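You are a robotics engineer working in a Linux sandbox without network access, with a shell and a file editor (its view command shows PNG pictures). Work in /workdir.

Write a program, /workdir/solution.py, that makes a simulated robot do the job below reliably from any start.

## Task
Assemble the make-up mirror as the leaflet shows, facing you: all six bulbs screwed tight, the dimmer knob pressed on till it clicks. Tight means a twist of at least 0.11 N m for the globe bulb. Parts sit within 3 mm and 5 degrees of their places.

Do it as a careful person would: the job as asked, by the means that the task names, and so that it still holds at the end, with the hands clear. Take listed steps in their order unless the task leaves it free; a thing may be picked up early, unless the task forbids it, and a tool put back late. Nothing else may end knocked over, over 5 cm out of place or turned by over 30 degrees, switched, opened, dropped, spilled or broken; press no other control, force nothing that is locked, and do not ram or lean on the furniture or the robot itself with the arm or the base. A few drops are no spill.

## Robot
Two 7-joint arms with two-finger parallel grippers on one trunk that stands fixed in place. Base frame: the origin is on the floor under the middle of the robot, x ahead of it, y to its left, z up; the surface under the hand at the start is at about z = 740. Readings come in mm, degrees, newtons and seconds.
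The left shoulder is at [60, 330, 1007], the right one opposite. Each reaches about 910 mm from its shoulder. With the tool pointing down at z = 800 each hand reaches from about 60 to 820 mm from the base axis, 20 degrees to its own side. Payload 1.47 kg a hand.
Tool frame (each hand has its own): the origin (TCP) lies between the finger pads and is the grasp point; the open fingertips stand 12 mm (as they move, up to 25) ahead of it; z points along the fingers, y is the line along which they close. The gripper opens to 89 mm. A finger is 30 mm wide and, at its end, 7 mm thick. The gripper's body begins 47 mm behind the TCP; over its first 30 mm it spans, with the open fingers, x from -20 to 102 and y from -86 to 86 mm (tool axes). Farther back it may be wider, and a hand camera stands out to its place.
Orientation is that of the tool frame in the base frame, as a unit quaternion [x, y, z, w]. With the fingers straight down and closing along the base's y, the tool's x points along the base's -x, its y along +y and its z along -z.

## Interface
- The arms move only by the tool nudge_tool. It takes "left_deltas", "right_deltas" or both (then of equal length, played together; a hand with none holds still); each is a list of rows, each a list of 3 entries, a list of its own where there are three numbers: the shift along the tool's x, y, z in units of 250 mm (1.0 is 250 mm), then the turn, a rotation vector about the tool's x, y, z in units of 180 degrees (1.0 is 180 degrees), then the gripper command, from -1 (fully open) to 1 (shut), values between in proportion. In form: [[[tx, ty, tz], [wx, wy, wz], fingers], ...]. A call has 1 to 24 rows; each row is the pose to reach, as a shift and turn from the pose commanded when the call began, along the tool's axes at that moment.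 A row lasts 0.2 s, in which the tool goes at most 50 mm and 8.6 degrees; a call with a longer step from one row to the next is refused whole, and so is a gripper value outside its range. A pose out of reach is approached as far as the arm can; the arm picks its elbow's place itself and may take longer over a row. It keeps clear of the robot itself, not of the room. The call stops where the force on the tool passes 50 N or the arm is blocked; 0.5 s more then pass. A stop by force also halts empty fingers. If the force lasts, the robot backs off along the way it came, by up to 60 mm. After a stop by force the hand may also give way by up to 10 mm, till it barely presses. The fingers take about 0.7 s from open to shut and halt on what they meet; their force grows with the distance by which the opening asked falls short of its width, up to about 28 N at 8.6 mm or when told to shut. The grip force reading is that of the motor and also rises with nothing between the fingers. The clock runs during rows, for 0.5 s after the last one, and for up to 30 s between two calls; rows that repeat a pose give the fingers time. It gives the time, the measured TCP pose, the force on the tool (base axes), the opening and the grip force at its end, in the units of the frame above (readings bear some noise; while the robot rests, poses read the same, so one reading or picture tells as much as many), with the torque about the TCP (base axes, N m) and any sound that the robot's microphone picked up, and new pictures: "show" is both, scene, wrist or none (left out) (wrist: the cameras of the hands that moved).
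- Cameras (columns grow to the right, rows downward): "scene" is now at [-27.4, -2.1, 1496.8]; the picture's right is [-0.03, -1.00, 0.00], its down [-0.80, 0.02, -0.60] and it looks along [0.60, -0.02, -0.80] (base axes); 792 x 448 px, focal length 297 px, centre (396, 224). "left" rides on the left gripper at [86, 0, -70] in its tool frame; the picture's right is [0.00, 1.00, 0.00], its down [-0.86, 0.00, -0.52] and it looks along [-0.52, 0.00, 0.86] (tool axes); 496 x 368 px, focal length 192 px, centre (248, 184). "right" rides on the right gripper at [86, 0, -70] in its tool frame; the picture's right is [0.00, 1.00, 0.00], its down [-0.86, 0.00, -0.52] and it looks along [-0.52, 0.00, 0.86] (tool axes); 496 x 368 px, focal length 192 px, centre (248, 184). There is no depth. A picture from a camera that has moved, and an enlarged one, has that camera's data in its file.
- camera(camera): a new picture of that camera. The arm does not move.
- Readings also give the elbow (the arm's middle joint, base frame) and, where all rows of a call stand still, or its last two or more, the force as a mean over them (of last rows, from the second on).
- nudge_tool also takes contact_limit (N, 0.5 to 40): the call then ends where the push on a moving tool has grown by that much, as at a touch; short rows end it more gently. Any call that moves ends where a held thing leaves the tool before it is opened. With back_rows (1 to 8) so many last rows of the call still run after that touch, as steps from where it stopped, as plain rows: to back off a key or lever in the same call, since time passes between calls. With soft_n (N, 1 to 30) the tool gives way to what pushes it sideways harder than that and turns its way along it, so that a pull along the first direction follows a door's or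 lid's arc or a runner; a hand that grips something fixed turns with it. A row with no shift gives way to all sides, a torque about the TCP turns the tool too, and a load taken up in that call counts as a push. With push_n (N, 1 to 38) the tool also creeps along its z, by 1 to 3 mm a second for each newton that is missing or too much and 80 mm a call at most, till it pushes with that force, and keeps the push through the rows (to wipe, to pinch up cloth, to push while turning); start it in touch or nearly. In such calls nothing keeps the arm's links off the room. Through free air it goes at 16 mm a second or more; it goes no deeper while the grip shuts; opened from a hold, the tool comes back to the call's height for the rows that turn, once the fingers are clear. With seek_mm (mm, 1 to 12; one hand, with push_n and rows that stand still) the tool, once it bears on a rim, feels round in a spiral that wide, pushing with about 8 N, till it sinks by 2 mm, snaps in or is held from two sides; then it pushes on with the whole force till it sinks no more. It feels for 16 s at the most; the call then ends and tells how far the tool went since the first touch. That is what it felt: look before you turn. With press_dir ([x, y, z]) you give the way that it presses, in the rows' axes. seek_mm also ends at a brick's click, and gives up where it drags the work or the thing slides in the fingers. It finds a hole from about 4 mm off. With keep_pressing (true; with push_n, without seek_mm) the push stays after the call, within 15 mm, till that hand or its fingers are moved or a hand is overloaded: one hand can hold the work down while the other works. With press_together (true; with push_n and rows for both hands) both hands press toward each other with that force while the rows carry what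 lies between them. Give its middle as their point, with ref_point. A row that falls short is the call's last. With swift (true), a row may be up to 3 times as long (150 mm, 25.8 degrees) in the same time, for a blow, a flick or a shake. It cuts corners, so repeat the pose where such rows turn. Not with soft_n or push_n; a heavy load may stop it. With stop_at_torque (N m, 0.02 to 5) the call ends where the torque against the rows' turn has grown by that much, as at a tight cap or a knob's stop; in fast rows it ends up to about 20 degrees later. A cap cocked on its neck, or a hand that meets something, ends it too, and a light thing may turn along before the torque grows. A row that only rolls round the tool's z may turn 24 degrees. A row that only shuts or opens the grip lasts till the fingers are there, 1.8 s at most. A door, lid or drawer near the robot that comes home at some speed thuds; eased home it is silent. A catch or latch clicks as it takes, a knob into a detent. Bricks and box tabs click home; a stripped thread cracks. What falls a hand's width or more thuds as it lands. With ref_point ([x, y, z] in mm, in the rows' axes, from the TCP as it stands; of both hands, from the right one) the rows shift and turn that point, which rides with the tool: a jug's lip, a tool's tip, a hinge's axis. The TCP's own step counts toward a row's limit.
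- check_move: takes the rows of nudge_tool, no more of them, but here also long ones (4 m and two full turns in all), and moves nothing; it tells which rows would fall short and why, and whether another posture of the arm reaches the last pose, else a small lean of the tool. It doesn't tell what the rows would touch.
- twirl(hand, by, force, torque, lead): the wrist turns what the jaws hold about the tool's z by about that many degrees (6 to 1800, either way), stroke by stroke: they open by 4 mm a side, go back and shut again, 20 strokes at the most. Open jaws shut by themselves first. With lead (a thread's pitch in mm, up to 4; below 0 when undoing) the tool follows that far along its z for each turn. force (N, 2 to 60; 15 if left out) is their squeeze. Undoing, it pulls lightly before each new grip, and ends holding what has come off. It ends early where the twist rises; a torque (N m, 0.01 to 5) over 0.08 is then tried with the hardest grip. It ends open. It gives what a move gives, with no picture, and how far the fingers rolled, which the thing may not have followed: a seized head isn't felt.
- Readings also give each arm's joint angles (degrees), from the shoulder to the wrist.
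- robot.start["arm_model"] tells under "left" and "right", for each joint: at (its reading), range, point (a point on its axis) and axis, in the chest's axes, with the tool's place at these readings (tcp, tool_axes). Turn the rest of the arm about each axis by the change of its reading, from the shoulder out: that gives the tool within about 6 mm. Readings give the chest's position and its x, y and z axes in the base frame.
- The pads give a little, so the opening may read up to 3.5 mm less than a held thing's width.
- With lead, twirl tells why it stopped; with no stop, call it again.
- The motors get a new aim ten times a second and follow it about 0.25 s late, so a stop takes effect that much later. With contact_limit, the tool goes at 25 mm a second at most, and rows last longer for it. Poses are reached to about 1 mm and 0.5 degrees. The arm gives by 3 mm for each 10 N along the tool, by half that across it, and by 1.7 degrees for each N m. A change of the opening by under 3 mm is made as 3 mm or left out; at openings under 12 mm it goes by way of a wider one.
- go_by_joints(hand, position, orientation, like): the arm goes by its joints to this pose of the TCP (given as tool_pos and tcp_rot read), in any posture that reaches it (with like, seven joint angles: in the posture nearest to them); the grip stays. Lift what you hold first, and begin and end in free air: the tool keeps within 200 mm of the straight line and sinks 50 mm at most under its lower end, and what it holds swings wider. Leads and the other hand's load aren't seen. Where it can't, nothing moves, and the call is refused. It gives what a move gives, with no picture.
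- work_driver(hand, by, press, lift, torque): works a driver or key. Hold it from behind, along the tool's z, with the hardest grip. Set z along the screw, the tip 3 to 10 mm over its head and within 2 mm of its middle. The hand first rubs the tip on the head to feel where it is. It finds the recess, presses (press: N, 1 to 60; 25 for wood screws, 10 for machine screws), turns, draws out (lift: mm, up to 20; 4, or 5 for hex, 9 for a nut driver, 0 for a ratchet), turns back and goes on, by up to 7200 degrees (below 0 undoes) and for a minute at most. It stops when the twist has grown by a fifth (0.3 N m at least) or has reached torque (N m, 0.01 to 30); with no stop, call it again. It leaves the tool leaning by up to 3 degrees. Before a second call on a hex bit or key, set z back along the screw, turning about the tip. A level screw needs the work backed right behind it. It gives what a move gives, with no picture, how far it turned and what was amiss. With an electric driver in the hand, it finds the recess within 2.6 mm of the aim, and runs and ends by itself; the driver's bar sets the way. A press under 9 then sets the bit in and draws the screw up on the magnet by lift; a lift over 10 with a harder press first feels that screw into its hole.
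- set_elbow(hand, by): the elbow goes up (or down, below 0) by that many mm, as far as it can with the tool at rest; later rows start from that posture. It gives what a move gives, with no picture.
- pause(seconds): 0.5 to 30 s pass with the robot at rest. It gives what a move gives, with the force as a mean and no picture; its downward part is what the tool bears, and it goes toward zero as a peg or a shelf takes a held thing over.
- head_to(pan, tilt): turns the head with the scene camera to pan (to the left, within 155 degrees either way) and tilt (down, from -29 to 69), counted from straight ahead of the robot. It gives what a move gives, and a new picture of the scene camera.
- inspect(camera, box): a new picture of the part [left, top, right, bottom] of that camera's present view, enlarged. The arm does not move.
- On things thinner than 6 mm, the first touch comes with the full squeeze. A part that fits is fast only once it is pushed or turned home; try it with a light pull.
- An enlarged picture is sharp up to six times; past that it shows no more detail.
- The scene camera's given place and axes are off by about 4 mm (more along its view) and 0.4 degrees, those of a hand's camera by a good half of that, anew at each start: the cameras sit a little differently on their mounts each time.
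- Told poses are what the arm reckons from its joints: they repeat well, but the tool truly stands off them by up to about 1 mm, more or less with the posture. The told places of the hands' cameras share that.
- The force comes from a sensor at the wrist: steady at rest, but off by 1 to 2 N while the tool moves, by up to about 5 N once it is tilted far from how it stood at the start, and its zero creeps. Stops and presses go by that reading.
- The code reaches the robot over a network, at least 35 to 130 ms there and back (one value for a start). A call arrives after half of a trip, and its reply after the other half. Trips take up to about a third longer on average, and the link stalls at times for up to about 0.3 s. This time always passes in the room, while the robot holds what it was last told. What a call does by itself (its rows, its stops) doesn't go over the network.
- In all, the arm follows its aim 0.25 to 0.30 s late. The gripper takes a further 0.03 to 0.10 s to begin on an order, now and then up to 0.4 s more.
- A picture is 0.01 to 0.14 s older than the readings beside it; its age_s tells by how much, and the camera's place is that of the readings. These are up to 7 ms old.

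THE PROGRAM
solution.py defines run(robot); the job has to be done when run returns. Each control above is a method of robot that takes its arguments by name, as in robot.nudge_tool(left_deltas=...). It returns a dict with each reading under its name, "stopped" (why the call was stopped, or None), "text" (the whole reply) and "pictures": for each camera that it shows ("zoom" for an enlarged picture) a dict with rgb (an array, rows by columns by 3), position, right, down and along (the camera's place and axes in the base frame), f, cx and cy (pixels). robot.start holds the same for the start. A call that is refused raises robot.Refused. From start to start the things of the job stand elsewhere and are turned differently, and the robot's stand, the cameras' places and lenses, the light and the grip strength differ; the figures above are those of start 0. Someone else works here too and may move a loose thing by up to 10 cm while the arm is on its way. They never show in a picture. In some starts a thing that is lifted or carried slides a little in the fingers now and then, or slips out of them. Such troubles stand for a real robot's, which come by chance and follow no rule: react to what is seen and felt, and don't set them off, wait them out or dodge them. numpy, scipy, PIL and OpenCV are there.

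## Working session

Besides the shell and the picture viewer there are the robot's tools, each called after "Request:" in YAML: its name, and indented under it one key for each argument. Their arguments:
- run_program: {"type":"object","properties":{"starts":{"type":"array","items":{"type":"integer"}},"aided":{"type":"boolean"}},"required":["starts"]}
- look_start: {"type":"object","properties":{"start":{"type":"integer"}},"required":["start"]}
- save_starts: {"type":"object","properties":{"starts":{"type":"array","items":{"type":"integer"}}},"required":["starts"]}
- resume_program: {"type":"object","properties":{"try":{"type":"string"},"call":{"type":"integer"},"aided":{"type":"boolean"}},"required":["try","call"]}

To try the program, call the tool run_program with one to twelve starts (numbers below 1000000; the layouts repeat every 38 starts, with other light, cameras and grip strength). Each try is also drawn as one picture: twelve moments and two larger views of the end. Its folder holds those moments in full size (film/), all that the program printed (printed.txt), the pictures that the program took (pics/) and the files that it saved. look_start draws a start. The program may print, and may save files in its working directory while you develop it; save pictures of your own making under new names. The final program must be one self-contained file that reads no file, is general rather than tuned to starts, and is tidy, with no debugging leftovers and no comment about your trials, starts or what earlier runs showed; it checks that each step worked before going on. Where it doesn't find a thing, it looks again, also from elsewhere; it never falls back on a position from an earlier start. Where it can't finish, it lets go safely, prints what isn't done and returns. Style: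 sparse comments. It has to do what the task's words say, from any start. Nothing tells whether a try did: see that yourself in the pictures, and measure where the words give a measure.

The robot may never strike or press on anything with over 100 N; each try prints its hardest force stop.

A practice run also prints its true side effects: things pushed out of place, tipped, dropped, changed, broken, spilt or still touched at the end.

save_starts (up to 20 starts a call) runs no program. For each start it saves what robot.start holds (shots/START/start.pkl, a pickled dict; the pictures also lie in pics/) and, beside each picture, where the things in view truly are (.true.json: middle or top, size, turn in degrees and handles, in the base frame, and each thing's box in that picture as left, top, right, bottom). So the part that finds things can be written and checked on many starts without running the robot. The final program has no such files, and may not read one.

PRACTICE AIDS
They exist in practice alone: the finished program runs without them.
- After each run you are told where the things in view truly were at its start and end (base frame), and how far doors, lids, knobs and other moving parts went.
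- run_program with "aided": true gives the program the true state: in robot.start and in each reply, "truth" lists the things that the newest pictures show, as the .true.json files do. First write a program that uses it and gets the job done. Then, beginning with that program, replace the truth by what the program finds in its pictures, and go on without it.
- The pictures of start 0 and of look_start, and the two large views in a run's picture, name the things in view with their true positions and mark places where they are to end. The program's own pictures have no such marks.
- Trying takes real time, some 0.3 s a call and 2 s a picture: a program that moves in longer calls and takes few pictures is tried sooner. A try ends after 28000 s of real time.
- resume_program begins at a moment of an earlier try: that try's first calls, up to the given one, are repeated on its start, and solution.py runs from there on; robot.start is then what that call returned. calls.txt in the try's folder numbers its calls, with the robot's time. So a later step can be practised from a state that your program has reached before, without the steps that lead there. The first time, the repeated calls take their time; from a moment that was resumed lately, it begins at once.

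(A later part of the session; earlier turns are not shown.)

```bash
cd /workdir; cat src/g_job.py src/h_foot.py
```

```text
# ---------------------------------------------------------------- the job

# How far ahead of the TCP a globe's centre is held: from the side, and end on.
SIDE_DEPTHS, END_DEPTH = (14, 17, 19.5), 8
# How steeply the hand comes at the lying frame's edge.
PITCH = 35
# How far a globe's centre stands out from the socket's mouth.
LOOSE, TIGHT = 37.8, 29.5
# The thread's lead in mm a degree, the degrees for which it surely runs free, and the twist to reach in N m.
LEAD, FREE_TURNS, TWIST = 2.25 / 360, 760, .19


def top_grasp(depth, side, over=0, lean=0):
    """A grasp of the frame's top edge."""
    return turn(X, lean, np.array([0, 120, -9.])) @ pointing((0, 144 - depth, over), -Y, side * X)


def lit(k):
    """The name of the bulb in a socket."""
    return f'bulb in socket {k}'


def facing(T, out, roll):
    """A pose on a thing's z axis that points back at it."""
    return T @ pointing(out * Z, -Z, Y) @ turn(Z, roll)


class Job(Bench):

    def __init__(self, robot):
        super().__init__(robot)
        self.calibrated, self.righted, self.raised, self.stand = False, False, None, None
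        self.turned, self.tight, self.laid = {}, set(), set()

    def prepare(self):
        self.find_walls()
        self.survey()
        for arm in self.arms:
            if 'frame' not in self.places:
                self.search('frame')
            self.calibrate(arm)
            arm.park()
        F = self.places['frame']
        picture = self.scene.look(apply(F, SOCKETS), 35)
        fit([picture], frame_outline, F, (.3, .3, .3, .05, .05, .1), 12, mount=(4, 4, 8, .4, .4, .4))
        self.forget('leaflet', 'rest')
        self.calibrated = True
        self.survey()
        self.sweep('bulb')

    # -- bulbs into the holders

    def lying(self):
        return [name for name in self.loose('bulb') if not self.holder_under(self.spot(name))]

    def stand_bulbs(self, chosen):
        """Stands the chosen bulbs in the holders, where the hand can take them end on."""
        waiting, arm = set(), None
        for _ in range(16):
            names = [name for name in chosen() if name not in waiting]
            if not names:
                return
            name = min(names, key=lambda n: (self.arms_by(self.spot(n))[0] is not arm, n not in self.seen, self.spot(n)[0]))
            arm = self.arms_by(self.spot(name))[0]
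            arm.other.park()
            point = self.spot(name)
            try:
                for away in (None, 90 * arm.sign, 180):
                    if name in self.places and name not in self.seen:
                        self.look_round(arm, point, away)
                if name in chosen():
                    self.stand_bulb(arm, name)
                    waiting = set()
            except Moved:
                continue
            except Cramped:
                if arm.held:
                    raise
                waiting.add(name)

    def crowding(self, point, *parts):
        """Whether a bulb here would hinder the taking of a part that is still loose."""
        for name in set(parts or SEATS) & set(self.places) - self.fitted:
            if name in ROUND and norm((self.spot(name) - point)[:2]) < ROUND[name][2] + 48:
                return True
            if name == 'frame':
                globe = Room({'globe': [(shift(point), (0, 0, 0), GLOBE)]})
                if all(globe.hand_clearance(between(way[:3], 15, 8), hand_balls(48)).min() < 5 for way in self.frame_ways()):
                    return True
        return False

    def in_the_way(self, *parts):
        """The bulbs that hinder the taking of these parts, or that lie by the place of the foot."""
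        return [name for name in self.loose('bulb') if self.crowding(self.spot(name), *parts) or
                (not parts or 'foot' in parts) and name in self.lying() and
                any(within(T, (150, 105), self.spot(name)) for T in (self.places.get('foot', self.stand), self.stand))]

    def bulb_places(self, arm, name, hinders):
        """(cost, pose) of a bulb stood in a free holder or, once, laid on a free spot."""
        places = []
        for holder in self.loose('holder'):
            T = bulb_at(self.spot(holder) + (BULB_TIP - 13) * Z, -Z)
            across = self.arms_by(T[:3, 3])[0] is not arm
            gap = self.room.hand_clearance([T, shift(-20 * Z) @ T], as_balls(SHAPES['bulb']), (name, holder, 'table', *self.loose('board')))
            if gap.min() > 0 and not self.crowding(T[:3, 3]) and (self.in_a_row > 1 or not across):
                places += [(30 * across, T @ turn(Z, roll)) for roll in range(0, 360, 30)]
        spots = np.array([self.table + (x, arm.sign * y, 0) for x in range(90, 400, 30) for y in range(210, 500, 30)])
        gaps = self.room.clearance(spots[:, None] + 10 * Z, 0, (name, 'table')) * [not self.crowding(p + GLOBE * Z) for p in spots]
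        i = np.argmax(np.minimum(gaps, 90) - .05 * norm(spots - (450, 330 * arm.sign, TABLE)))
        if gaps[i] > 55 and name not in self.laid and (places or hinders):
            places += [(25, leaning(spots[i] + (GLOBE + .5) * Z, 69, toward, roll)) for toward in (-45, 0, 45) for roll in range(0, 360, 30)]
        return places

    def place_costs(self, arm, name, places, grasps):
        poses = np.array([T for _, T in places])[None] @ np.array(grasps)[:, None]
        cost = np.array([c for c, _ in places]) + arm.strain(poses)
        ok = np.isfinite(cost) & (poses[..., 2, 2] < -.2) & (np.abs(poses[..., 2, 1]) < .55)
        gaps = np.full(cost.shape, -1.)
        gaps[ok] = self.roomy(poses[ok], 51, (name,))
        return cost + np.where(gaps > 1.5, np.maximum(0, 5 - gaps), np.inf)

    def stand_bulb(self, arm, name):
        B, places = self.places[name], self.bulb_places(arm, name, name in self.in_the_way())
        base = yaw_of(pointing(B[:3, 3], Z, B[:3, 2] + 1e-6 * X))
        poses = np.array([leaning(B[:3, 3], tilt, base + toward, roll - toward) @ shift(0, 0, -depth) for depth in SIDE_DEPTHS
                          for tilt in (0, 15, 30, 42, 54) for toward in ((0, 30, -30, 60, -60, 90, -90, 180) if tilt else (0,))
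                          for roll in (*range(-45, 46, 15), *range(135, 226, 15))]).reshape(len(SIDE_DEPTHS), -1, 4, 4)
        clear = self.roomy(poses.reshape(-1, 4, 4), 51).reshape(len(poses), -1) > .5
        grasps = inv(B) @ poses[clear & (clear.cumsum(0) == 1) & np.isfinite(arm.strain(poses))]
        grasps = grasps[np.abs(grasps[:, 2, 1]) < .72]
        if not len(grasps) or not places:
            raise Cramped('a bulb is hemmed in')
        axis = grasps[:, 2, :3]
        costs = self.place_costs(arm, name, places, grasps).min(1) + norm(grasps[:, :3, 3])
        costs += np.interp(np.abs(axis[:, 1]), (0, .52, .72), (0, 4, 25)) + 5 * (axis[:, 0] < 0) - 3 * axis[:, 2]
        self.take(arm, name, [(c, G, None) for c, G in zip(costs, grasps)], 2 * GLOBE, fit_bulb)
        self.lift(arm)
        self.check_hold(arm, 2 * GLOBE, fit_carried)
        costs = self.place_costs(arm, name, places, [arm.grasp])[0]
        ways = [(c, [shift(0, 0, 60) @ P, P, P @ shift(0, 0, -65)]) for c, (_, T) in zip(costs, places) for P in [T @ arm.grasp]]
        T = places[arm.reach(ways)][1]
        holder = self.holder_under(T[:3, 3])
        self.check_hold(arm, 2 * GLOBE, fit_carried)
        arm.move(shift(0, 0, 17) @ T @ arm.grasp, step=20, settle=1)
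        if not holder:
            arm.move(T @ arm.grasp, step=2, settle=1, contact_limit=2.5)
        elif not arm.insert(T, -Z, 7):
            raise Trouble('a bulb does not go into its holder')
        self.release(arm, 51)
        self.note(name, T)
        if not holder:
            self.seen.discard(name)
            return self.laid.add(name)
        share, B = fit_limb(arm.camera.look(T[:3, 3], 48), T)
        if share < .45 or not self.holder_under(B[:3, 3]):
            raise Trouble('a bulb does not stay in its holder')

    # -- 1: the foot

    def foot_goal(self, ignored=()):
        """A clear place near the robot where the foot, with the frame in it, faces the robot."""
        rest = self.spot('rest')
        poses = np.array([flat(rest[0] + x, self.table[1] + y, TABLE, -90) for x in range(150, 330, 5) for y in range(-90, 91, 10)])
        frame = as_balls([(SEATS['frame'] @ S, half, r) for S, half, r in SHAPES['frame'][:1]])
        body, bulbs = np.vstack([as_balls(SHAPES['foot']), frame]), set(self.lying()) - set(ignored)
        gaps = self.room.hand_clearance(poses, body, ('foot', 'table', *self.fitted, *ignored))
        elbow_room = self.room.hand_clearance(poses, body, set(self.room.things) - bulbs)
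        x, y = poses[:, 0, 3], poses[:, 1, 3]
        cost = x / 8 + np.abs(y) / 60 + (y - self.table[1]) ** 2 / 2500 + np.maximum(0, 13 - gaps) * 2 + np.maximum(0, 50 - elbow_room) / 8
        return poses[np.argmin(cost)]

    def foot_path(self, A, B):
        """A cost and poses that carry the foot from A to B, as low as can be."""
        body, swing = as_balls(SHAPES['foot']), wrap(yaw_of(B) - yaw_of(A))
        middle = (A[:3, 3] + B[:3, 3]) / 2
        turning = sorted((middle + (x, y, 0) for x in range(-30, 91, 20) for y in range(-90, 91, 30)),
                         key=lambda p: norm(p - A[:3, 3]) + norm(p - B[:3, 3]))
        for height in (9, 24, 80):
            up = shift(0, 0, height)
            for point in [None] + turning:
                turns = [] if point is None else [flat(*point, yaw_of(A) + swing * s) for s in (0, .5, 1)]
                path = [up @ T for T in (A, *turns, B)]
                gaps = self.room.hand_clearance(path[:1] + between(path, 15, 6), body, ('foot', 'table', *self.fitted))
                ramp = np.arange(len(gaps)) * 1.5 - .5
                if (gaps > np.minimum(7, np.minimum(gaps[0] + ramp, gaps[-1] + ramp[::-1]))).all():
                    return height / 4 + len(gaps) / 10, path + [B]
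        return np.inf, [B]

    def foot_paths(self, A, goal):
        """(cost, path) for carrying the foot to its goal or a part of the way."""
        body, swing = as_balls(SHAPES['foot']), wrap(yaw_of(goal) - yaw_of(A))
        ends = [(0, goal)]
        for share in (.7, .5, .3, 0):
            stops = np.array([shift(x, y, 0) @ goal @ turn(Z, (share - 1) * swing) for x in range(0, 91, 10) for y in range(-60, 61, 20)])
            stops = stops[self.room.hand_clearance(stops, body, ('foot', 'table', *self.fitted)) > 10]
            ends += [(15 + abs(swing) * (1 - share) / 8, B) for B in stops[np.argsort(norm(stops[:, :3, 3] - goal[:3, 3]))[:1]]
                     if abs(swing) * share > 15 or norm(B[:3, 3] - A[:3, 3]) > 30]
        return [(base + cost, path) for base, B in ends for cost, path in [self.foot_path(A, B)]]

    def take_foot(self, goal):
        """Grips the foot's block, across it or by its ends; gives the arm and the way to carry it."""
        A, tries = self.places['foot'], []
        paths = self.foot_paths(A, goal)
        for size, across, base in ((33.5, 0, 0), (65.5, 90, 6)):
            grasps = [(base + tilt / 15, leaning(SLOT - (15 - tilt / 9) * Z, tilt, across + toward, roll) @ shift(0, 0, 12 - tip_depth(size)))
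                      for tilt in (0, 12, 24, 36, 46) for toward in (0, 180)[:2 if tilt else 1] for roll in (0, 180)]
            tries += [(arm, size, [(c + cost + arm.strain(np.array(path) @ G).max(), G, path) for c, G in grasps for cost, path in paths])
                      for arm in self.arms]
        for arm, size, moves in sorted(tries, key=lambda t: min(cost + t[0].strain(A @ G) for cost, G, _ in t[2])):
            arm.other.park()
            try:
                return arm, moves[self.take(arm, 'foot', moves, size, fit_foot, 105)][2]
            except Cramped:
                continue
        raise Cramped('the foot is out of reach')

    def look_at_foot(self, arm, local=(0, 0, 20)):
        point = apply(self.places['foot'], local)
        self.hover(arm, point, 230)
        picture = arm.camera.look(point, 140)
        score, T = match(picture, foot_outline, [self.places['foot'] @ turn(Z, a) for a in range(-6, 7, 2)], 12)
        share, T = fit_foot(picture, T)
        if share < .5:
            raise Trouble('the foot is not where it was')
        self.note('foot', T)
        return T

    def turn_foot(self):
        self.stand = self.foot_goal(self.lying())
        self.stand_bulbs(lambda: self.in_the_way('foot'))
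        goal = self.stand = self.foot_goal()
        for _ in range(5):
            A = self.places['foot']
            if abs(wrap(yaw_of(A) + 90)) < 2 and norm(A[:3, 3] - goal[:3, 3]) < 12:
                return self.fitted.add('foot')
            arm, path = self.take_foot(goal)
            arm.move(shift(0, 0, path[0][2, 3] - TABLE) @ arm.pose, step=6, settle=1)
            arm.move(*[T @ arm.grasp for T in path[1:-1]], step=15, swing=6, settle=1)
            arm.move(shift(0, 0, 8) @ path[-1] @ arm.grasp, step=20)
            arm.move(path[-1] @ arm.grasp, step=2, settle=1)
            self.release(arm, arm.opening + 14)
            self.note('foot', path[-1])
            self.look_at_foot(arm)
        raise Trouble('the foot does not face the robot')

    # -- 2 and 3: the knob and the dish

    def fetch_round(self, name, size, refit, depths, rolls):
        """Brings the knob or the dish over its seat on the foot; gives the arm that holds it."""
        arm, seat = self.arms_by(self.spot(name))[0], SEATS[name]
        arm.other.park()
        self.look_round(arm, self.spot(name))
        share, T = refit(arm.camera.look(self.spot(name), size), self.places[name])
        if share < .45:
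            raise Trouble(f'the {name} is not where it was')
        self.note(name, T)
        seats = np.array([self.places['foot'] @ seat @ turn(Z, roll) for roll in rolls])
        grasps = [(tilt / 6 - depth / 3, leaning(-depth * Z, tilt, toward, roll) @ shift(0, 0, -tip_depth(size) - tilt / 4))
                  for depth in depths for tilt in (0, 14, 28) for toward in range(0, 360, 20) for roll in ((0, 180) if tilt else (0,))]

        def costs(G):
            gaps = self.roomy(seats @ G, size + 11, skip=(name,))
            return arm.strain(seats @ G) + np.where(gaps > .5, np.maximum(0, 5 - gaps), np.inf)

        grasps = [(c + costs(G).min(), G, None) for c, G in grasps]
        try:
            self.take(arm, name, grasps, size, refit)
        except Cramped:
            self.stand_bulbs(lambda: self.in_the_way(name))
            arm.other.park()
            self.take(arm, name, grasps, size, refit)
        self.lift(arm)
        self.check_hold(arm, size, refit)
        ways = [(c, [shift(0, 0, up) @ S @ arm.grasp for up in (75, 0)]) for c, S in zip(costs(arm.grasp), seats)]
        seat = seat @ turn(Z, rolls[arm.reach(ways)])
        picture = arm.camera.look(apply(self.places['foot'] @ seat, -15 * Z), 75)
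        share, T = fit_foot(picture, self.places['foot'])
        if share < .3:
            raise Trouble('the foot is not where it was')
        self.note('foot', T)
        arm.move(shift(0, 0, 28) @ T @ seat @ arm.grasp, step=20, settle=1)
        self.check_hold(arm, size, refit)
        return arm, T @ seat

    def fit_knob(self):
        arm, seat = self.fetch_round('knob', 26, fit_knob, (14.5, 12), (0,))
        for _ in range(3):
            arm.move(shift(0, 0, 17) @ seat @ arm.grasp, step=6, settle=1)
            self.check_hold(arm, 26, fit_knob)
            if norm(rotvec(inv(seat) @ arm.load)) < 2.5:
                break
        if not arm.insert(seat, -Z, 10, step=1.5):
            raise Trouble('the knob does not find its shaft')
        # Pressed straight down, the outstretched arm would drag the knob outward.
        inward = unit((arm.chain.points[1] - seat[:3, 3]) * (1, 1, 0))
        for push in (12, 17, 21):
            if not self.snaps:
                arm.press(unit(.2 * inward - Z), push, 8)
        self.release(arm, 37)
        self.fitted.add('knob')
        self.note('knob', seat)

    def press_knob(self):
        """Presses a knob that has not clicked yet with the shut fingers."""
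        arm = self.arms_by(self.spot('knob'))[0]
        arm.other.park()
        seat = self.look_at_foot(arm, SHAFT) @ SEATS['knob']
        share, T = fit_knob(arm.camera.look(seat[:3, 3], 35), shift(0, 0, 5) @ seat)
        if share < .5 or norm((T - seat)[:2, 3]) > 4:
            self.fitted.remove('knob')
            raise Trouble('the knob is not on its shaft')
        top = apply(seat, 8 * Z)
        pokes = np.array([leaning(top, tilt, 0, roll) @ shift(0, 0, -tip_depth(0)) for tilt in (0, 12) for roll in range(0, 360, 30)])
        gaps = self.roomy(shift(0, 0, -8) @ pokes, 0, skip=('knob', 'foot'))
        ways = [(arm.strain(P) if gap > 3 else np.inf, [shift(0, 0, 60) @ P, P]) for P, gap in zip(pokes, gaps)]
        P = pokes[arm.reach(ways, width=0)]
        arm.move(shift(0, 0, 5) @ P, step=20, settle=1)
        arm.press(-Z, 36, 15)
        self.snaps += P[2, 3] - arm.pose[2, 3] > 7
        arm.move(shift(0, 0, 60) @ arm.pose, step=20)
        if not self.snaps:
            raise Trouble('the knob does not click')

    def fit_dish(self):
        arm, seat = self.fetch_round('dish', 56, fit_dish, (16, 12), range(0, 360, 20))
        arm.move(shift(0, 0, 9) @ seat @ arm.grasp, step=10, settle=1)
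        if not arm.insert(seat, -Z, 2.8, step=1.5):
            raise Trouble('the dish does not go into its ring')
        self.release(arm, 67)
        share, T = fit_dish(arm.camera.look(seat[:3, 3], 45), seat)
        if share < .45 or norm(T[:3, 3] - seat[:3, 3]) > 3 or angle(T[:3, 2], Z) > 4:
            raise Trouble('the dish does not sit in its ring')
        self.fitted.add('dish')
```

```bash
cd /workdir; cat src/i_frame.py src/k_run.py
```

```text
    # -- 4: the frame

    def frame_ways(self):
        """The two ways of the hand to the top edge of the lying frame, and on up."""
        return [[shift(0, 0, 70) @ G @ shift(0, 0, -50), G @ shift(0, 0, -30), G, shift(0, 0, 170) @ G @ shift(0, 0, 60)]
                for G in (self.places['frame'] @ top_grasp(16, side, 11, PITCH) for side in (-1, 1))]

    def raise_frame(self, arm):
        """Takes the frame by its top edge, tips it up on its tongue, takes it deeper and lifts it."""
        F, ways, width = self.places['frame'], self.frame_ways(), 48

        def tipped(degrees):
            T = turn(F[:3, 0], min(degrees, 17), apply(F, (0, -100, -9))) @ F
            return turn(F[:3, 0], max(degrees - 17, 0), apply(T, TONGUE_END - 9 * Z)) @ T

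        gaps = [self.room.hand_clearance(between(way[:3], 15, 8), hand_balls(width), ('frame',)).min() for way in ways]
        side = (-1, 1)[arm.reach([(max(0, 8 - gap) if gap > 0 else np.inf, way) for gap, way in zip(gaps, ways)], width=width)]
        picture = arm.camera.look(apply(F, SOCKETS), 20)
        share, F = settle(picture, frame_outline, F)
        if share < .4:
            raise Trouble('the frame is not where it was')
        G = F @ top_grasp(16, side, 11, PITCH)
        arm.move(G @ shift(0, 0, -30), settle=1)
        if arm.move(G, step=6, settle=1, contact_limit=6):
            raise Trouble('the fingers met something by the frame')
        share, T = settle(self.scene.look(apply(F, SOCKETS), 30), frame_outline, F)
        if share < .3 or norm((T - F)[:3, 3]) > 5:
            raise Trouble('the frame is not where it was')
        if not 26 < arm.grip(0) < 40:
            arm.grip(width)
            raise Trouble('the fingers missed the frame')
        arc = [G] + [tipped(a) @ top_grasp(18, side, 0, PITCH - a) for a in (6, 12, 17, 23, 29, PITCH)]
        arm.move(*arc[1:], step=15, settle=1)
        arm.grip(26)
        arm.move(arm.pose @ shift(0, 0, 36), step=10, settle=1)
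        if not 14 < arm.grip(0) < 24:
            raise Trouble('the frame left the fingers')
        arm.held, arm.grasp = 'frame', top_grasp(54, side)
        self.raised = arm.side, arm.grasp, arc
        self.forget('frame')
        arm.move(shift(0, 0, 90) @ arm.pose, step=15, settle=1)

    def lay_frame(self):
        """Lays the frame back on its rest, the way it was raised."""
        side, grasp, arc = self.raised
        arm = getattr(self, side)
        if arm is not self.bearer:
            self.hand_over(arm.other, [grasp])
        stand = arc[-1] @ shift(0, 0, 36) @ inv(grasp) @ arm.grasp
        arm.travel(shift(0, 0, 90) @ stand, stand, step=25)
        arm.move(shift(0, 0, 10) @ stand, step=20)
        arm.move(stand, step=2, contact_limit=3)
        arm.grip(26)
        arm.move(arc[-1], step=10, settle=1)
        arm.grip(0)
        arm.move(*arc[-2::-1], step=15, settle=1)
        self.release(arm, 48)

    def see_frame(self, camera, T, doubt=(6, 6, 6, 3, 3, 3)):
        picture = camera.look(apply(T, [*SOCKETS, TONGUE_END]), 30)
        guess = match(picture, frame_outline, [T @ turn(Z, a) for a in range(-8, 9)], 20)[1]
        return best(fit([picture], frame_outline, G, doubt, 4) for G in (T, guess))

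    def check_frame(self, arm, doubt):
        """Looks how the frame hangs in the fingers."""
        if not 14 < arm.opening < 25:
            raise Slipped('the frame left the fingers')
        share, T = self.see_frame(self.scene, arm.load, doubt)
        if share < .45:
            raise Trouble('the frame is not seen in the fingers')
        arm.grasp = inv(T) @ arm.pose
        return T

    def hand_over(self, giver, grasps):
        """The other hand takes the upright frame by one of these grasps."""
        taker, sign = giver.other, getattr(self, self.raised[0]).sign
        places = [pose((x, self.table[1] / 2 + y * sign, z), np.array([-Y, Z, -X]).T)
                  for x, y, z in ((450, 20, 1020), (420, 50, 1020), (480, 0, 1040), (400, 80, 1040))]
        U = places[giver.reach([(i, [U @ giver.grasp]) for i, U in enumerate(places)], step=30)]
        giver.move(U @ giver.grasp, settle=1)
        U = self.check_frame(giver, (3, 3, 1, 1, 1, 3))
        self.note('frame', U)
        try:
            G = U @ grasps[taker.reach([(0, [U @ G @ shift(0, 0, -100), U @ G]) for G in grasps], width=45)]
        finally:
            self.forget('frame')
        if taker.move(G, step=6, settle=1, contact_limit=6) or not 14 < taker.grip(0) < 24:
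            taker.move(taker.pose, width=45, settle=3)
            taker.move(G @ shift(0, 0, -100), step=25)
            raise Trouble('the other hand missed the frame')
        giver.grip(50)
        giver.held, taker.held, taker.grasp = None, 'frame', inv(U) @ G
        giver.move(giver.pose @ shift(0, 0, -85), step=25)

    def fit_frame(self):
        if not self.bearer:
            self.stand_bulbs(lambda: self.lying() + self.in_the_way('frame'))
            arm = self.left if self.places['frame'][1, 1] > 0 else self.right
            arm.other.park()
            self.raise_frame(arm)
        if self.bearer.side == self.raised[0]:
            sign = self.bearer.sign
            self.hand_over(self.bearer, [pointing((62 * sign, 45, 0), -sign * X, side * Y) for side in (1, -1)])
        arm = self.bearer
        self.insert_frame(arm)
        arm.press(-Z, 8, 5)
        self.release(arm, 45, 70)
        self.fitted.add('frame')
        seat = self.places['foot'] @ SEATS['frame']
        share, T = self.see_frame(self.scene, seat)
        self.note('frame', T if share > .6 else seat)

    def insert_frame(self, arm):
        """Dips a corner of the tongue into the slot, leans it against the slot's walls, rights it and lowers it."""
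        side, foot = -arm.sign, self.places['foot']
        corner, nook = TONGUE_END + (23 * side, 0, 9), SLOT + (23.6 * side, -9.6, 0)

        def at(inset, height, tilt):
            lean = turn(X, 12 * tilt) @ turn(Y, 5 * side * tilt) @ pose(rotation=SEATS['frame'][:3, :3])
            return foot @ shift(nook + (-side * inset, inset, height)) @ lean @ shift(-corner) @ arm.grasp

        def felt():
            return apply(inv(foot) @ arm.load, corner) - nook

        arm.travel(at(3, 40, 0), at(3, 10, 1), at(0, -32, 0), step=25, skip=('foot',))
        for _ in range(3):
            arm.move(at(3, 18, 0), step=15, settle=1)
            self.check_frame(arm, (3, 3, .5, .2, .2, 3))
            share, T = fit_foot(self.scene.look(foot[:3, 3], 110), foot)
            if share < .3 or norm(T[:3, 3] - foot[:3, 3]) > 4:
                raise Trouble('the foot is not where it was')
            nook = SLOT + (23.6 * side, -9.6, 0)
            arm.move(at(3, 14, 1), at(3, 5, 1), step=12, swing=3, settle=1)
            arm.move(at(3, -4.5, 1), step=1.5, settle=1, contact_limit=2)
            depth = felt()[2]
            if depth < -2:
                arm.move(at(-2.5, depth - .5, 1), step=2, settle=1)
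                nook = nook + felt() * (1, 1, 0)
                arm.move(at(-.5, depth - .5, 1), at(-.5, min(depth - 1.5, -4), 0), step=8, swing=2)
                arm.move(at(-.3, -8, 0), at(.5, -14, 0), at(.5, -35, 0), step=3, contact_limit=5)
                if felt()[2] < -27:
                    return
            arm.move(shift(0, 0, 15 - felt()[2]) @ arm.pose, step=6)
        raise Trouble('the frame does not go into its slot')

    # -- setbacks

    def sweep(self, kind):
        """Looks over the table with the hands' cameras while something of this kind is missing."""
        for x, y in ((330, 200), (130, 330), (480, 160), (380, 430), (130, 100)):
            for arm in self.arms:
                if not self.missing(kind):
                    return
                point = self.table + (x, y * arm.sign, 0)
                arm.other.park()
                try:
                    picture = self.look_round(arm, point, reach=190)
                except Cramped:
                    continue
                if kind in ROUND:
                    self.note_round(kind, picture, point, 190)
                elif kind != 'bulb':
                    (self.note_foot if kind == 'foot' else self.note_frame)(picture, point, 190)

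    def search(self, kind):
        """Looks for a missing thing with the scene camera, then with the hands' cameras."""
        self.survey()
        self.sweep(kind)
        if not self.loose(kind):
            raise Trouble(f'no {kind} is to be seen')

    def set_down(self, arm):
        """Puts the held thing back where it was taken, or failing that straight down."""
        T = arm.source
        try:
            if arm.held != 'foot':
                if arm.load[2, 3] < TABLE + 85:
                    arm.move(shift(0, 0, 30) @ arm.pose, step=5, contact_limit=8)
                arm.travel(*[shift(0, 0, up) @ T @ arm.grasp for up in (60, 0)])
                arm.move(shift(0, 0, 17) @ T @ arm.grasp, step=20)
                if self.holder_under(T[:3, 3]):
                    arm.insert(T, -Z, 7)
        except Slipped:
            return
        except Trouble as trouble:
            print(f'Setback: {trouble}.')
        arm.move(shift(0, 0, TABLE - arm.pose[2, 3]) @ arm.pose, step=5, contact_limit=2.5)

    def clear_hand(self, arm):
        """Lets go of what the hand holds, unless it is the frame, and draws it back from what is near."""
        if arm.held and arm.grip(0) > 10:
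            if arm is self.bearer:
                return arm.move(shift(0, 0, 40) @ arm.pose, step=10, contact_limit=15)
            self.set_down(arm)
        arm.held = None
        if arm.width < arm.opening - 3:
            arm.grip(min(89, arm.opening + 10))
        if self.room.hand_clearance(arm.pose, arm.balls()) < 30:
            arm.move(arm.pose @ shift(0, 0, -65), step=15, contact_limit=15)

    def next_step(self):
        if not self.calibrated:
            return self.prepare
        if 'knob' in self.fitted and 'foot' in self.fitted and not self.snaps:
            return self.press_knob
        for name, step in (('foot', self.turn_foot), ('knob', self.fit_knob), ('dish', self.fit_dish), ('frame', self.fit_frame)):
            if name not in self.fitted:
                if self.bearer:
                    return step if name == 'frame' else self.lay_frame
                return step if name in self.places else lambda: self.search(name)
        return self.fit_bulb if len(self.tight) < 6 else None if self.righted else self.right_frame

    def work(self):
        """Takes the steps in their order; after a setback it clears the hands, looks again and goes on."""
        unsure = False
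        while self.in_a_row < 6 and self.setbacks < 25:
            try:
                if unsure:
                    for arm in self.arms:
                        self.clear_hand(arm)
                    self.survey() if self.calibrated else None
                    unsure = False
                step = self.next_step()
                if step is None:
                    self.survey()
                    if self.next_step() is None:
                        return
                else:
                    step()
                    self.in_a_row, self.left.vain, self.right.vain = 0, [], []
            except Exception as trouble:
                print(f'Setback: {trouble}.')
                self.in_a_row, self.setbacks, unsure = self.in_a_row + 1, self.setbacks + 1, True
                for arm in self.arms:
                    arm.vain.append(arm.pose)

    def finish(self):
        for arm in self.arms:
            for act in (self.lay_frame if self.bearer else lambda: None, lambda: self.clear_hand(arm), arm.park):
                try:
                    act()
                except Exception as trouble:
                    print(f'Setback: {trouble}.')
        undone = [f'the {name} is not in place' for name in ('foot', 'knob', 'dish', 'frame') if name not in self.fitted]
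        undone += [f'{6 - len(self.tight)} of the bulbs are not tight'] * (len(self.tight) < 6)
        print('Not done: ' + '; '.join(undone) + '.' if undone else 'The mirror is assembled and all six bulbs are tight.')


def run(robot):
    job = Job(robot)
    job.work()
    job.finish()
```

```bash
cd /workdir; cat src/b_arm.py
```

```text
# ---------------------------------------------------------------- the room and the arms

PARKED = np.radians([-8, -42, 0, 130, 0, 92, 0])


def tip_depth(width):
    return np.interp(width, [0, 18, 48, 70, 89], [24, 25, 23, 18.5, 12])


def hand_balls(width):
    """Spheres (x, y, z, radius) in the tool frame that stand for the hand."""
    tip, half = tip_depth(width), width / 2
    knuckle = np.array([np.interp(width, [18, 48, 89], v) for v in ([50, 62, 76], [-46, -54, -68])])
    root = np.array([half + 12, tip - 48])
    finger = [(x, half + 3.5, tip - 3.5, 3.6) for x in (-12, -4, 4, 12)]
    finger += [(x, half + 6.5, tip - back, 6.6) for x in (-9.5, 0, 9.5) for back in (15, 27, 39)]
    finger += [(0, *(root + (knuckle - root) * s), 12) for s in (0, .5, 1)]
    finger += [(0, 50, -80, 14), (4, 28, -71, 25), (4, 24, -105, 30)] + [(x, y, -52, 5) for x in (-16, 24) for y in (7, 21)]
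    body = [(4, 0, -71, 25), (0, 0, -135, 42), (90, 0, -80, 21), (60, 0, -100, 20), (-42, 0, -100, 20)]
    return np.array(finger + [(x, -y, z, r) for x, y, z, r in finger] + body)


def alike(A, B):
    return (np.abs(A - B)[:3] < (.3, .3, .3, 90)).all()


def as_balls(shape):
    rows = []
    for T, half, rounding in shape:
        half = (half[0], *half)[-3:]
        r = min(half)
        ticks = [np.linspace(r - h, h - r, 1 + int(np.ceil((h - r) / 14))) for h in half]
        rows += [(*p, r + rounding) for p in apply(T, np.stack(np.meshgrid(*ticks), -1).reshape(-1, 3))]
    return np.array(rows)


class Room:
    """Named obstacles, each a list of (pose, half sizes, rounding): boxes or, with two sizes, cylinders."""

    def __init__(self, things):
        self.things = things

    def clearance(self, centres, radii, skip=(), extra=()):
        """The smallest gap between each set of spheres and the obstacles."""
        gap = np.full(centres.shape[:-2], 200.0)
        points = centres.reshape(-1, 3).astype('f4')
        if not len(points):
            return gap
        low, high = points.min(0) - 150, points.max(0) + 150
        boxes = [b for name, bs in self.things.items() if name not in skip for b in bs]
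        for T, half, radius in boxes + list(extra):
            span = np.abs(T[:3, :3]) @ (half[0], *half)[-3:] + radius
            if np.any(T[:3, 3] + span < low) or np.any(T[:3, 3] - span > high):
                continue
            B = inv(T).astype('f4')
            d = np.abs(B[:3, :3] @ points.T + B[:3, 3:])
            d = (d if len(half) == 3 else np.stack([np.hypot(d[0], d[1]), d[2]])) - np.array(half, 'f4')[:, None]
            d = np.sqrt((np.maximum(d, 0) ** 2).sum(0)) + np.minimum(d.max(0), 0)
            gap = np.minimum(gap, (d.reshape(centres.shape[:-1]) - radii).min(-1) - radius)
        return gap

    def hand_clearance(self, poses, balls, skip=()):
        poses = np.asarray(poses)
        centres = balls[:, :3] @ np.swapaxes(poses[..., :3, :3], -1, -2) + poses[..., None, :3, 3]
        return self.clearance(centres, balls[:, 3], skip)


class Chain:
    """Kinematics of one arm, for many postures at once."""

    RADII = np.array([70, 62, 60, 58, 58, 58, 55, 50, 48, 46, 46, 46, 45, 44, 42])

    def __init__(self, model, chest):
        self.zero, self.limits = np.radians(model['at']), np.radians(model['range'])
        self.points = apply(chest, model['point'])
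        self.axes = unit(model['axis']) @ chest[:3, :3].T
        self.tool = chest @ pose(model['tcp'], Rotation.from_matrix(np.array(model['tool_axes']).T).as_matrix())
        self.skew = np.array([np.cross(np.eye(3), a) for a in self.axes])
        self.skew2 = self.skew @ self.skew

    def forward(self, q):
        n = len(q)
        R, t = np.tile(np.eye(3), (n, 1, 1)), np.zeros((n, 3))
        points, axes = np.empty((n, 7, 3)), np.empty((n, 7, 3))
        sin, cos = np.sin(q - self.zero)[..., None, None], np.cos(q - self.zero)[..., None, None]
        for i in range(7):
            points[:, i], axes[:, i] = R @ self.points[i] + t, R @ self.axes[i]
            R = R @ (np.eye(3) + sin[:, i] * self.skew[i] + (1 - cos[:, i]) * self.skew2[i])
            t = points[:, i] - R @ self.points[i]
        T = np.zeros((n, 4, 4))
        T[:, :3, :3], T[:, :3, 3], T[:, 3, 3] = R, t, 1
        return T @ self.tool, points, axes

    def step(self, q, goal, damping=1e-5):
        T, points, axes = self.forward(q)
        J = np.concatenate([np.cross(axes, T[:, None, :3, 3] - points) / 1000, axes], 2)
        E = goal[..., :3, :3] @ T[:, :3, :3].transpose(0, 2, 1)
        w = (E[:, [2, 0, 1], [1, 2, 0]] - E[:, [1, 2, 0], [2, 0, 1]]) / 2
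        w = unit(w) * np.arctan2(norm(w), (np.trace(E, axis1=1, axis2=2) - 1) / 2)[:, None]
        e = np.c_[(goal[..., :3, 3] - T[:, :3, 3]) / 1000, w]
        dq = (J @ np.linalg.solve(J.transpose(0, 2, 1) @ J + damping * np.eye(6), e[..., None]))[..., 0]
        dq /= np.maximum(1, np.abs(dq).max(1, keepdims=True) / .5)
        return q + dq, norm(e * [1000, 1000, 1000, 100, 100, 100])

    def margin(self, q):
        room = np.degrees(np.minimum(q - self.limits[:, 0], self.limits[:, 1] - q))
        room[..., 3] = np.minimum(room[..., 3], np.degrees(q[..., 3]) - 28)
        return room.min(-1)

    def solve(self, goal, seeds):
        q = seeds
        for i in range(24):
            q, error = self.step(q, goal, 1e-3 if i < 14 else 1e-6)
        q = wrap(q, 2 * np.pi)
        return q[(error < .2) & (self.margin(q) > 0)]

    def follow(self, q, poses):
        """Postures that the arm passes along these poses, and the worst miss."""
        path, worst = [q], np.zeros(len(q))
        for T in poses:
            for _ in range(3):
                q, error = self.step(q, T)
            path.append(q)
            worst = np.maximum(worst, error)
        return np.stack(path, 1), worst

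    def links(self, q):
        """Tool poses and the centres of spheres that stand for the arm."""
        T, p, a = self.forward(q.reshape(-1, 7))
        shoulder, upper, elbow, wrist, flange, z = p[:, 1], p[:, 2], p[:, 3], p[:, 4], p[:, 6], T[:, :3, 2]
        fore = a[:, 4] * np.sign(((elbow - wrist) * a[:, 4]).sum(1))[:, None]
        centres = np.stack([shoulder, shoulder * .67 + upper * .33, shoulder * .33 + upper * .67,
                            upper * .5 + elbow * .5, elbow + 45 * a[:, 3], elbow - 45 * a[:, 3],
                            wrist + 280 * fore, wrist + 200 * fore, wrist + 120 * fore, wrist + 50 * fore,
                            wrist + 40 * a[:, 5], wrist - 40 * a[:, 5],
                            flange - 105 * z, flange - 65 * z, flange - 25 * z], 1)
        return T.reshape(*q.shape[:-1], 4, 4), centres.reshape(*q.shape[:-1], -1, 3)


class Arm:
    """One arm with its hand and camera."""

    def __init__(self, job, side):
        self.job, self.side, self.room = job, side, job.room
        self.sign = 1 if side == 'left' else -1
        start = job.robot.start
        self.chain = Chain(start['arm_model'][side], pose(start['chest position'], np.array(start['chest axes']).T))
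        self.width = self.reading('opening')
        self.held, self.grasp, self.source, self.vain = None, np.eye(4), None, []
        self.bias = np.zeros(3)
        self.bias = start['pictures'][side]['position'] - apply(self.pose, (86, 0, -70))
        self.camera = Camera(job, side, lambda: self.pose)
        self.other = None

    def reading(self, name):
        return np.array(self.job.state[f'{self.side}_{name}'], float)

    @property
    def pose(self):
        return pose(self.reading('tool_pos') + self.bias, Rotation.from_quat(self.reading('tcp_rot')).as_matrix())

    @property
    def joints(self):
        return np.radians(self.reading('joint angles'))

    @property
    def opening(self):
        return float(self.reading('opening'))

    @property
    def twist(self):
        return self.reading('torque') @ self.pose[:3, 2]

    @property
    def parked(self):
        return np.abs(self.joints - PARKED).max() < .3

    def balls(self, width=None):
        width = max(self.width, self.opening) if width is None else width
        if not self.held:
            return hand_balls(width)
        load = as_balls(SHAPES[self.held.split()[0]])
        return np.vstack([hand_balls(width), np.c_[apply(inv(self.grasp), load[:, :3]), load[:, 3]]])

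    @property
    def load(self):
        """The pose of the held thing."""
        return self.pose @ inv(self.grasp)

    def strain(self, poses):
        """A rough cost for poses near the end of the arm's reach."""
        poses = np.asarray(poses)
        stretch = norm(poses[..., :3, 3] - 269 * poses[..., :3, 2] - self.chain.points[1])
        return np.where(stretch > 725, np.inf, (np.maximum(0, stretch - 620) + np.maximum(0, 300 - stretch)) / 25)

    def as_obstacle(self):
        T, centres = self.chain.links(self.joints)
        hand = [(T @ shift(0, 0, -70), (20, 70, 45), 15), (T @ shift(70, 0, -85), (15, 0, 0), 22),
                (T @ shift(0, 0, -5), (10, self.opening / 2 + 8, 22), 7)]
        return [(shift(c), (0, 0, 0), r) for c, r in zip(centres, Chain.RADII)] + hand

    def gaps(self, q, skip=(), width=None):
        """Clearance of the arm's links and of the hand in these postures."""
        T, centres = self.chain.links(q)
        balls, other = self.balls(width), self.other.as_obstacle()
        hand = balls[:, :3] @ np.swapaxes(T[..., :3, :3], -1, -2) + T[..., None, :3, 3]
        base = [(shift(*self.chain.points[0, :2], 850), (0, 0, 160), 75)]
        arm = np.minimum(self.room.clearance(centres[..., 1:, :], Chain.RADII[1:], (), other),
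                         self.room.clearance(centres[..., 8:, :], Chain.RADII[8:], self.room.things, base))
        return arm, self.room.clearance(hand, balls[:, 3], skip, other + base)

    # -- plain moves

    def rows(self, steps, **options):
        fingers = float(np.clip(1 - 2 * self.width / 89, -1, 1))
        rows = [[(S[:3, 3] / 250).tolist(), (rotvec(S) / 180).tolist(), fingers] for S in steps]
        stopped = self.job.call('nudge_tool', **{f'{self.side}_deltas': rows}, **options)['stopped']
        if stopped and 'left the tool' in stopped:
            raise Slipped('a thing slipped out of the fingers')
        return stopped

    def move(self, *poses, step=45, swing=8, settle=0, width=None, **options):
        """Goes along straight lines; tells whether a touch stopped it."""
        self.width = self.width if width is None else width
        path = between([self.pose, *poses], step, swing)
        path += path[-1:] * settle
        while path:
            back = inv(self.pose)
            if self.rows([back @ T for T in path[:24]], **options):
                if not options:
                    raise Trouble('the arm was stopped')
                return True
            if 'out of reach' in self.job.state['text']:
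                raise Trouble('a pose was out of reach')
            path = path[24:]
        return False

    def roll(self, degrees, advance=0., pace=22, axis=np.eye(4), **options):
        """Rolls the hand about the z of a pose in its own frame; tells whether something stopped it."""
        n = max(1, int(np.ceil(abs(degrees) / pace)))
        step = axis @ shift(0, 0, advance / n) @ turn(Z, degrees / n) @ inv(axis)
        for count in map(len, np.array_split(range(n), -(-n // 23))):
            if self.rows([np.linalg.matrix_power(step, min(i + 1, count)) for i in range(count + 1)], **options):
                return True
        return False

    def press(self, way, force, rows=2, **options):
        self.rows([np.eye(4)] * rows, push_n=force, press_dir=(way @ self.pose[:3, :3]).tolist(), **options)

    def insert(self, goal, way, short, force=5, step=2):
        """Carries the held thing to a pose, feeling for the hole if it stops short; tells whether it got there."""
        def left():
            return (goal - self.load)[:3, 3] @ way

        self.move(goal @ self.grasp, step=step, settle=1, contact_limit=2.5)
        for seek in (False, True):
            if seek and left() > short:
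                self.press(way, force, seek_mm=4)
            before = np.inf
            while short < left() < before - 1.5:
                before = left()
                self.press(way, force, 4)
        return left() <= short

    def grip(self, width):
        self.width = width
        self.rows([np.eye(4)])
        return self.opening

    # -- planned moves

    def rate(self, paths, misses, skip, width):
        """A cost in seconds for how cramped each joint path is."""
        cost = np.full(len(paths), np.inf)
        margin = self.chain.margin(paths).min(1)
        pace = np.degrees(np.abs(np.diff(paths, axis=1)).max((1, 2), initial=0))
        ok = (misses < .5) & (margin > 3) & (pace < 25)
        if ok.any():
            arm, hand = self.gaps(paths[ok], skip, width)
            arm = arm.min(1)
            flipped = np.maximum(0, np.abs(paths[ok, -1, 4]) - 1.7) + np.maximum(0, .3 - paths[ok, -1, 5])
            flipped += 3 * np.maximum(0, paths[ok, :, 3].max(1) - 2.6)
            cost[ok] = (np.maximum(0, 18 - margin[ok]) ** 2 * .04 + np.maximum(0, 60 - arm) ** 2 * .004
                        + np.maximum(0, pace[ok] - 10) * .4 + 2.5 * flipped
                        + np.where((arm < 13) | (hand[:, 0] < 2), np.inf, 0))
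        return cost

    def postures(self, poses, skip=(), width=None, count=48):
        """Postures at the first pose from which the arm can follow the rest, with costs."""
        rng = np.random.default_rng(count + self.job.setbacks)
        seeds = np.radians(rng.uniform([-110, -50, -150, 40, -170, -60, -170], [110, 90, 150, 150, 170, 150, 170], (count, 7)))
        seeds[:count // 4] = self.joints + rng.normal(0, .3, (count // 4, 7))
        q = self.chain.solve(poses[0], seeds)
        if not len(q):
            return q, np.zeros(0)
        cost = self.rate(*self.chain.follow(q, between(poses, 30, 8)), skip, width)
        return q[np.isfinite(cost)], cost[np.isfinite(cost)]

    def passable(self, a, b, skip):
        """Whether going by the joints from postures a to b stays well clear."""
        s = np.linspace(0, 1, int(np.clip(np.abs(b - a).max() / .12, 8, 30)))
        paths = a[:, None] + (b - a)[:, None] * s[:, None]
        p = self.chain.forward(paths.reshape(-1, 7))[0][:, :3, 3].reshape(len(a), -1, 3)
        line = p[:, :1] + (p[:, -1:] - p[:, :1]) * s[:, None]
        ok = (norm(p - line).max(1) < 170) & (p[..., 2].min(1) > p[:, [0, -1], 2].min(1) - 35)
        if ok.any():
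            gone = norm(np.diff(p[ok], axis=1, prepend=p[ok, :1])).cumsum(1) / 4
            clear = np.ones(ok.sum(), bool)
            for gap in self.gaps(paths[ok], skip):
                need = np.minimum(30, np.minimum(gap[:, :1] + gone, gap[:, -1:] + gone[:, -1:] - gone) - 4)
                clear &= (gap >= need).all(1)
            ok[ok] = clear
        return ok

    def route(self, goals, costs, skip=()):
        """Grows two trees of free moves till they meet: gives the cost, the goal's index and the postures to go by."""
        def seconds(a, b):
            return 1 + np.degrees(np.abs(a - b).max(-1)) / 50

        rng = np.random.default_rng(1 + self.job.setbacks)
        trees, tried = ([(0, 0, [self.joints])], [(c, i, [q]) for i, (c, q) in enumerate(zip(costs, goals))]), set()
        for _ in range(9):
            tips = [np.array([way[-1] for _, _, way in tree]) for tree in trees]
            total = np.add.outer(*[[c for c, _, _ in tree] for tree in trees]) + seconds(tips[0][:, None], tips[1])
            pairs = [p for p in zip(*np.unravel_index(np.argsort(total, None), total.shape)) if p not in tried][:60]
            tried.update(pairs)
            for a, b in (np.transpose(pairs[n:n + 12]) for n in range(0, len(pairs), 12)):
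                for k in np.flatnonzero(self.passable(tips[0][a], tips[1][b], skip)):
                    return total[a[k], b[k]], trees[1][b[k]][1], trees[0][a[k]][2][1:] + trees[1][b[k]][2][::-1]
            for tree, own, others in zip(trees, tips, tips[::-1]):
                parents, aims = rng.integers(len(own), size=150), others[rng.integers(len(others), size=150)]
                q = own[parents] + (aims - own[parents]) * rng.uniform(0, .6, (150, 1))
                q += rng.normal(0, 1, q.shape) * rng.choice([.12, .25, .5], (150, 1))
                sound = (self.chain.margin(q) > 6) & (q[:, 5] > np.minimum(.2, own[parents, 5] - .2))
                gap = np.where(sound, np.minimum(*self.gaps(q, skip)), 0)
                keep = np.flatnonzero(gap > 45)[:40]
                for k in keep[self.passable(own[parents[keep]], q[keep], skip)][:16] if len(keep) else ():
                    cost, index, way = tree[parents[k]]
                    tree.append((cost + seconds(way[-1], q[k]), index, way + [q[k]]))
        return np.inf, 0, None

    def straight(self, poses, skip, width):
        """The cost of going on to these poses along straight lines from where the arm is."""
        lead = between([self.pose, poses[0]], 30, 8)
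        path, miss = self.chain.follow(self.joints[None], lead + between(poses, 30, 8))
        gap = self.gaps(path[0, :len(lead) + 1], skip)[1]
        if gap.min() < min(20, gap[0] - 3, gap[-1] - 3):
            return np.inf
        return self.rate(path[:, 1:], miss, skip, width)[0] + .17 * len(lead)

    def plan(self, options, skip=(), width=None, enough=3):
        """Picks among (cost, poses), shunning where it has just failed: gives the index and the postures to go by, if any."""
        options = [(cost + 8 * sum(alike(poses[0], T) for T in self.vain), poses) for cost, poses in options]
        order = sorted((i for i, o in enumerate(options) if np.isfinite(o[0])), key=lambda i: options[i][0])
        order = order[:30] + order[30::1 + len(order) // 50]
        for count in (48, 200):
            goals, choice, usable = [], (np.inf, 0, []), 0
            for i in order:
                base, poses = options[i]
                if usable >= enough and base > min(choice[0], *(g[0] + 2 for g in goals)) - 1 or usable >= 4 * enough:
                    break
                q, cost = self.postures(poses, skip, width, count)
                if len(q):
                    cost, far = base + cost, np.degrees(np.abs(q - self.joints).max(1)) / 50
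                    goals += [(cost[k], i, q[k], far[k]) for k in np.argsort(cost + far)[:4]]
                    choice, usable = min(choice, (base + self.straight(poses, skip, width), i, [])), usable + 1
            goals = sorted((g for g in goals if g[0] + g[3] + 1 < choice[0]), key=lambda g: g[0] + g[3])[:8]
            if goals:
                cost, k, way = self.route([g[2] for g in goals], [g[0] for g in goals], skip)
                choice = (cost, goals[k][1], way) if cost < choice[0] else choice
            if np.isfinite(choice[0]):
                return choice[1:]
        raise Cramped(f'the {self.side} arm finds no way there')

    def reach(self, options, skip=(), width=None, step=45):
        """Goes to the first pose of the best option and gives that option's index."""
        for _ in range(3):
            index, way = self.plan(options, skip, width)
            if self.go(way):
                if not way or width not in (None, self.width):
                    self.move(options[index][1][0], step=step, width=width, settle=1)
                return index
        raise Trouble(f'the {self.side} arm does not keep to its way')

    def go(self, way):
        """Goes by the joints through these postures, in short legs; tells whether the arm kept to them."""
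        for goal in way:
            poses = self.chain.forward(np.linspace(self.joints, goal, 9))[0]
            swing, way_on = norm(rotvec(inv(poses[:-1]) @ poses[1:])).sum(), norm(np.diff(poses[:, :3, 3], axis=0)).sum()
            legs = 1 + int(max(np.degrees(np.abs(goal - self.joints).max()) / 40, swing / 36, way_on / 200))
            for q in np.linspace(self.joints, goal, legs + 1)[1:]:
                T, centres = self.chain.links(q)
                stopped = self.job.call('go_by_joints', hand=self.side, position=T[:3, 3].tolist(),
                                        orientation=Rotation.from_matrix(T[:3, :3]).as_quat().tolist(),
                                        like=np.degrees(q).tolist())['stopped']
                if stopped:
                    raise (Slipped if 'left the tool' in stopped else Trouble)(stopped)
                if norm(self.chain.links(self.joints)[1] - centres).max() > 45:
                    return False
        return True

    def park(self):
        """Draws the arm back beside the table, out of the scene camera's view."""
        for _ in range(3):
            way = [] if self.parked else self.route([PARKED], [0])[2]
            if way is not None and self.go(way):
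                return
        raise Trouble(f'the {self.side} arm finds no way back')

    def travel(self, *poses, **options):
        self.reach([(0, poses)], **options)
```

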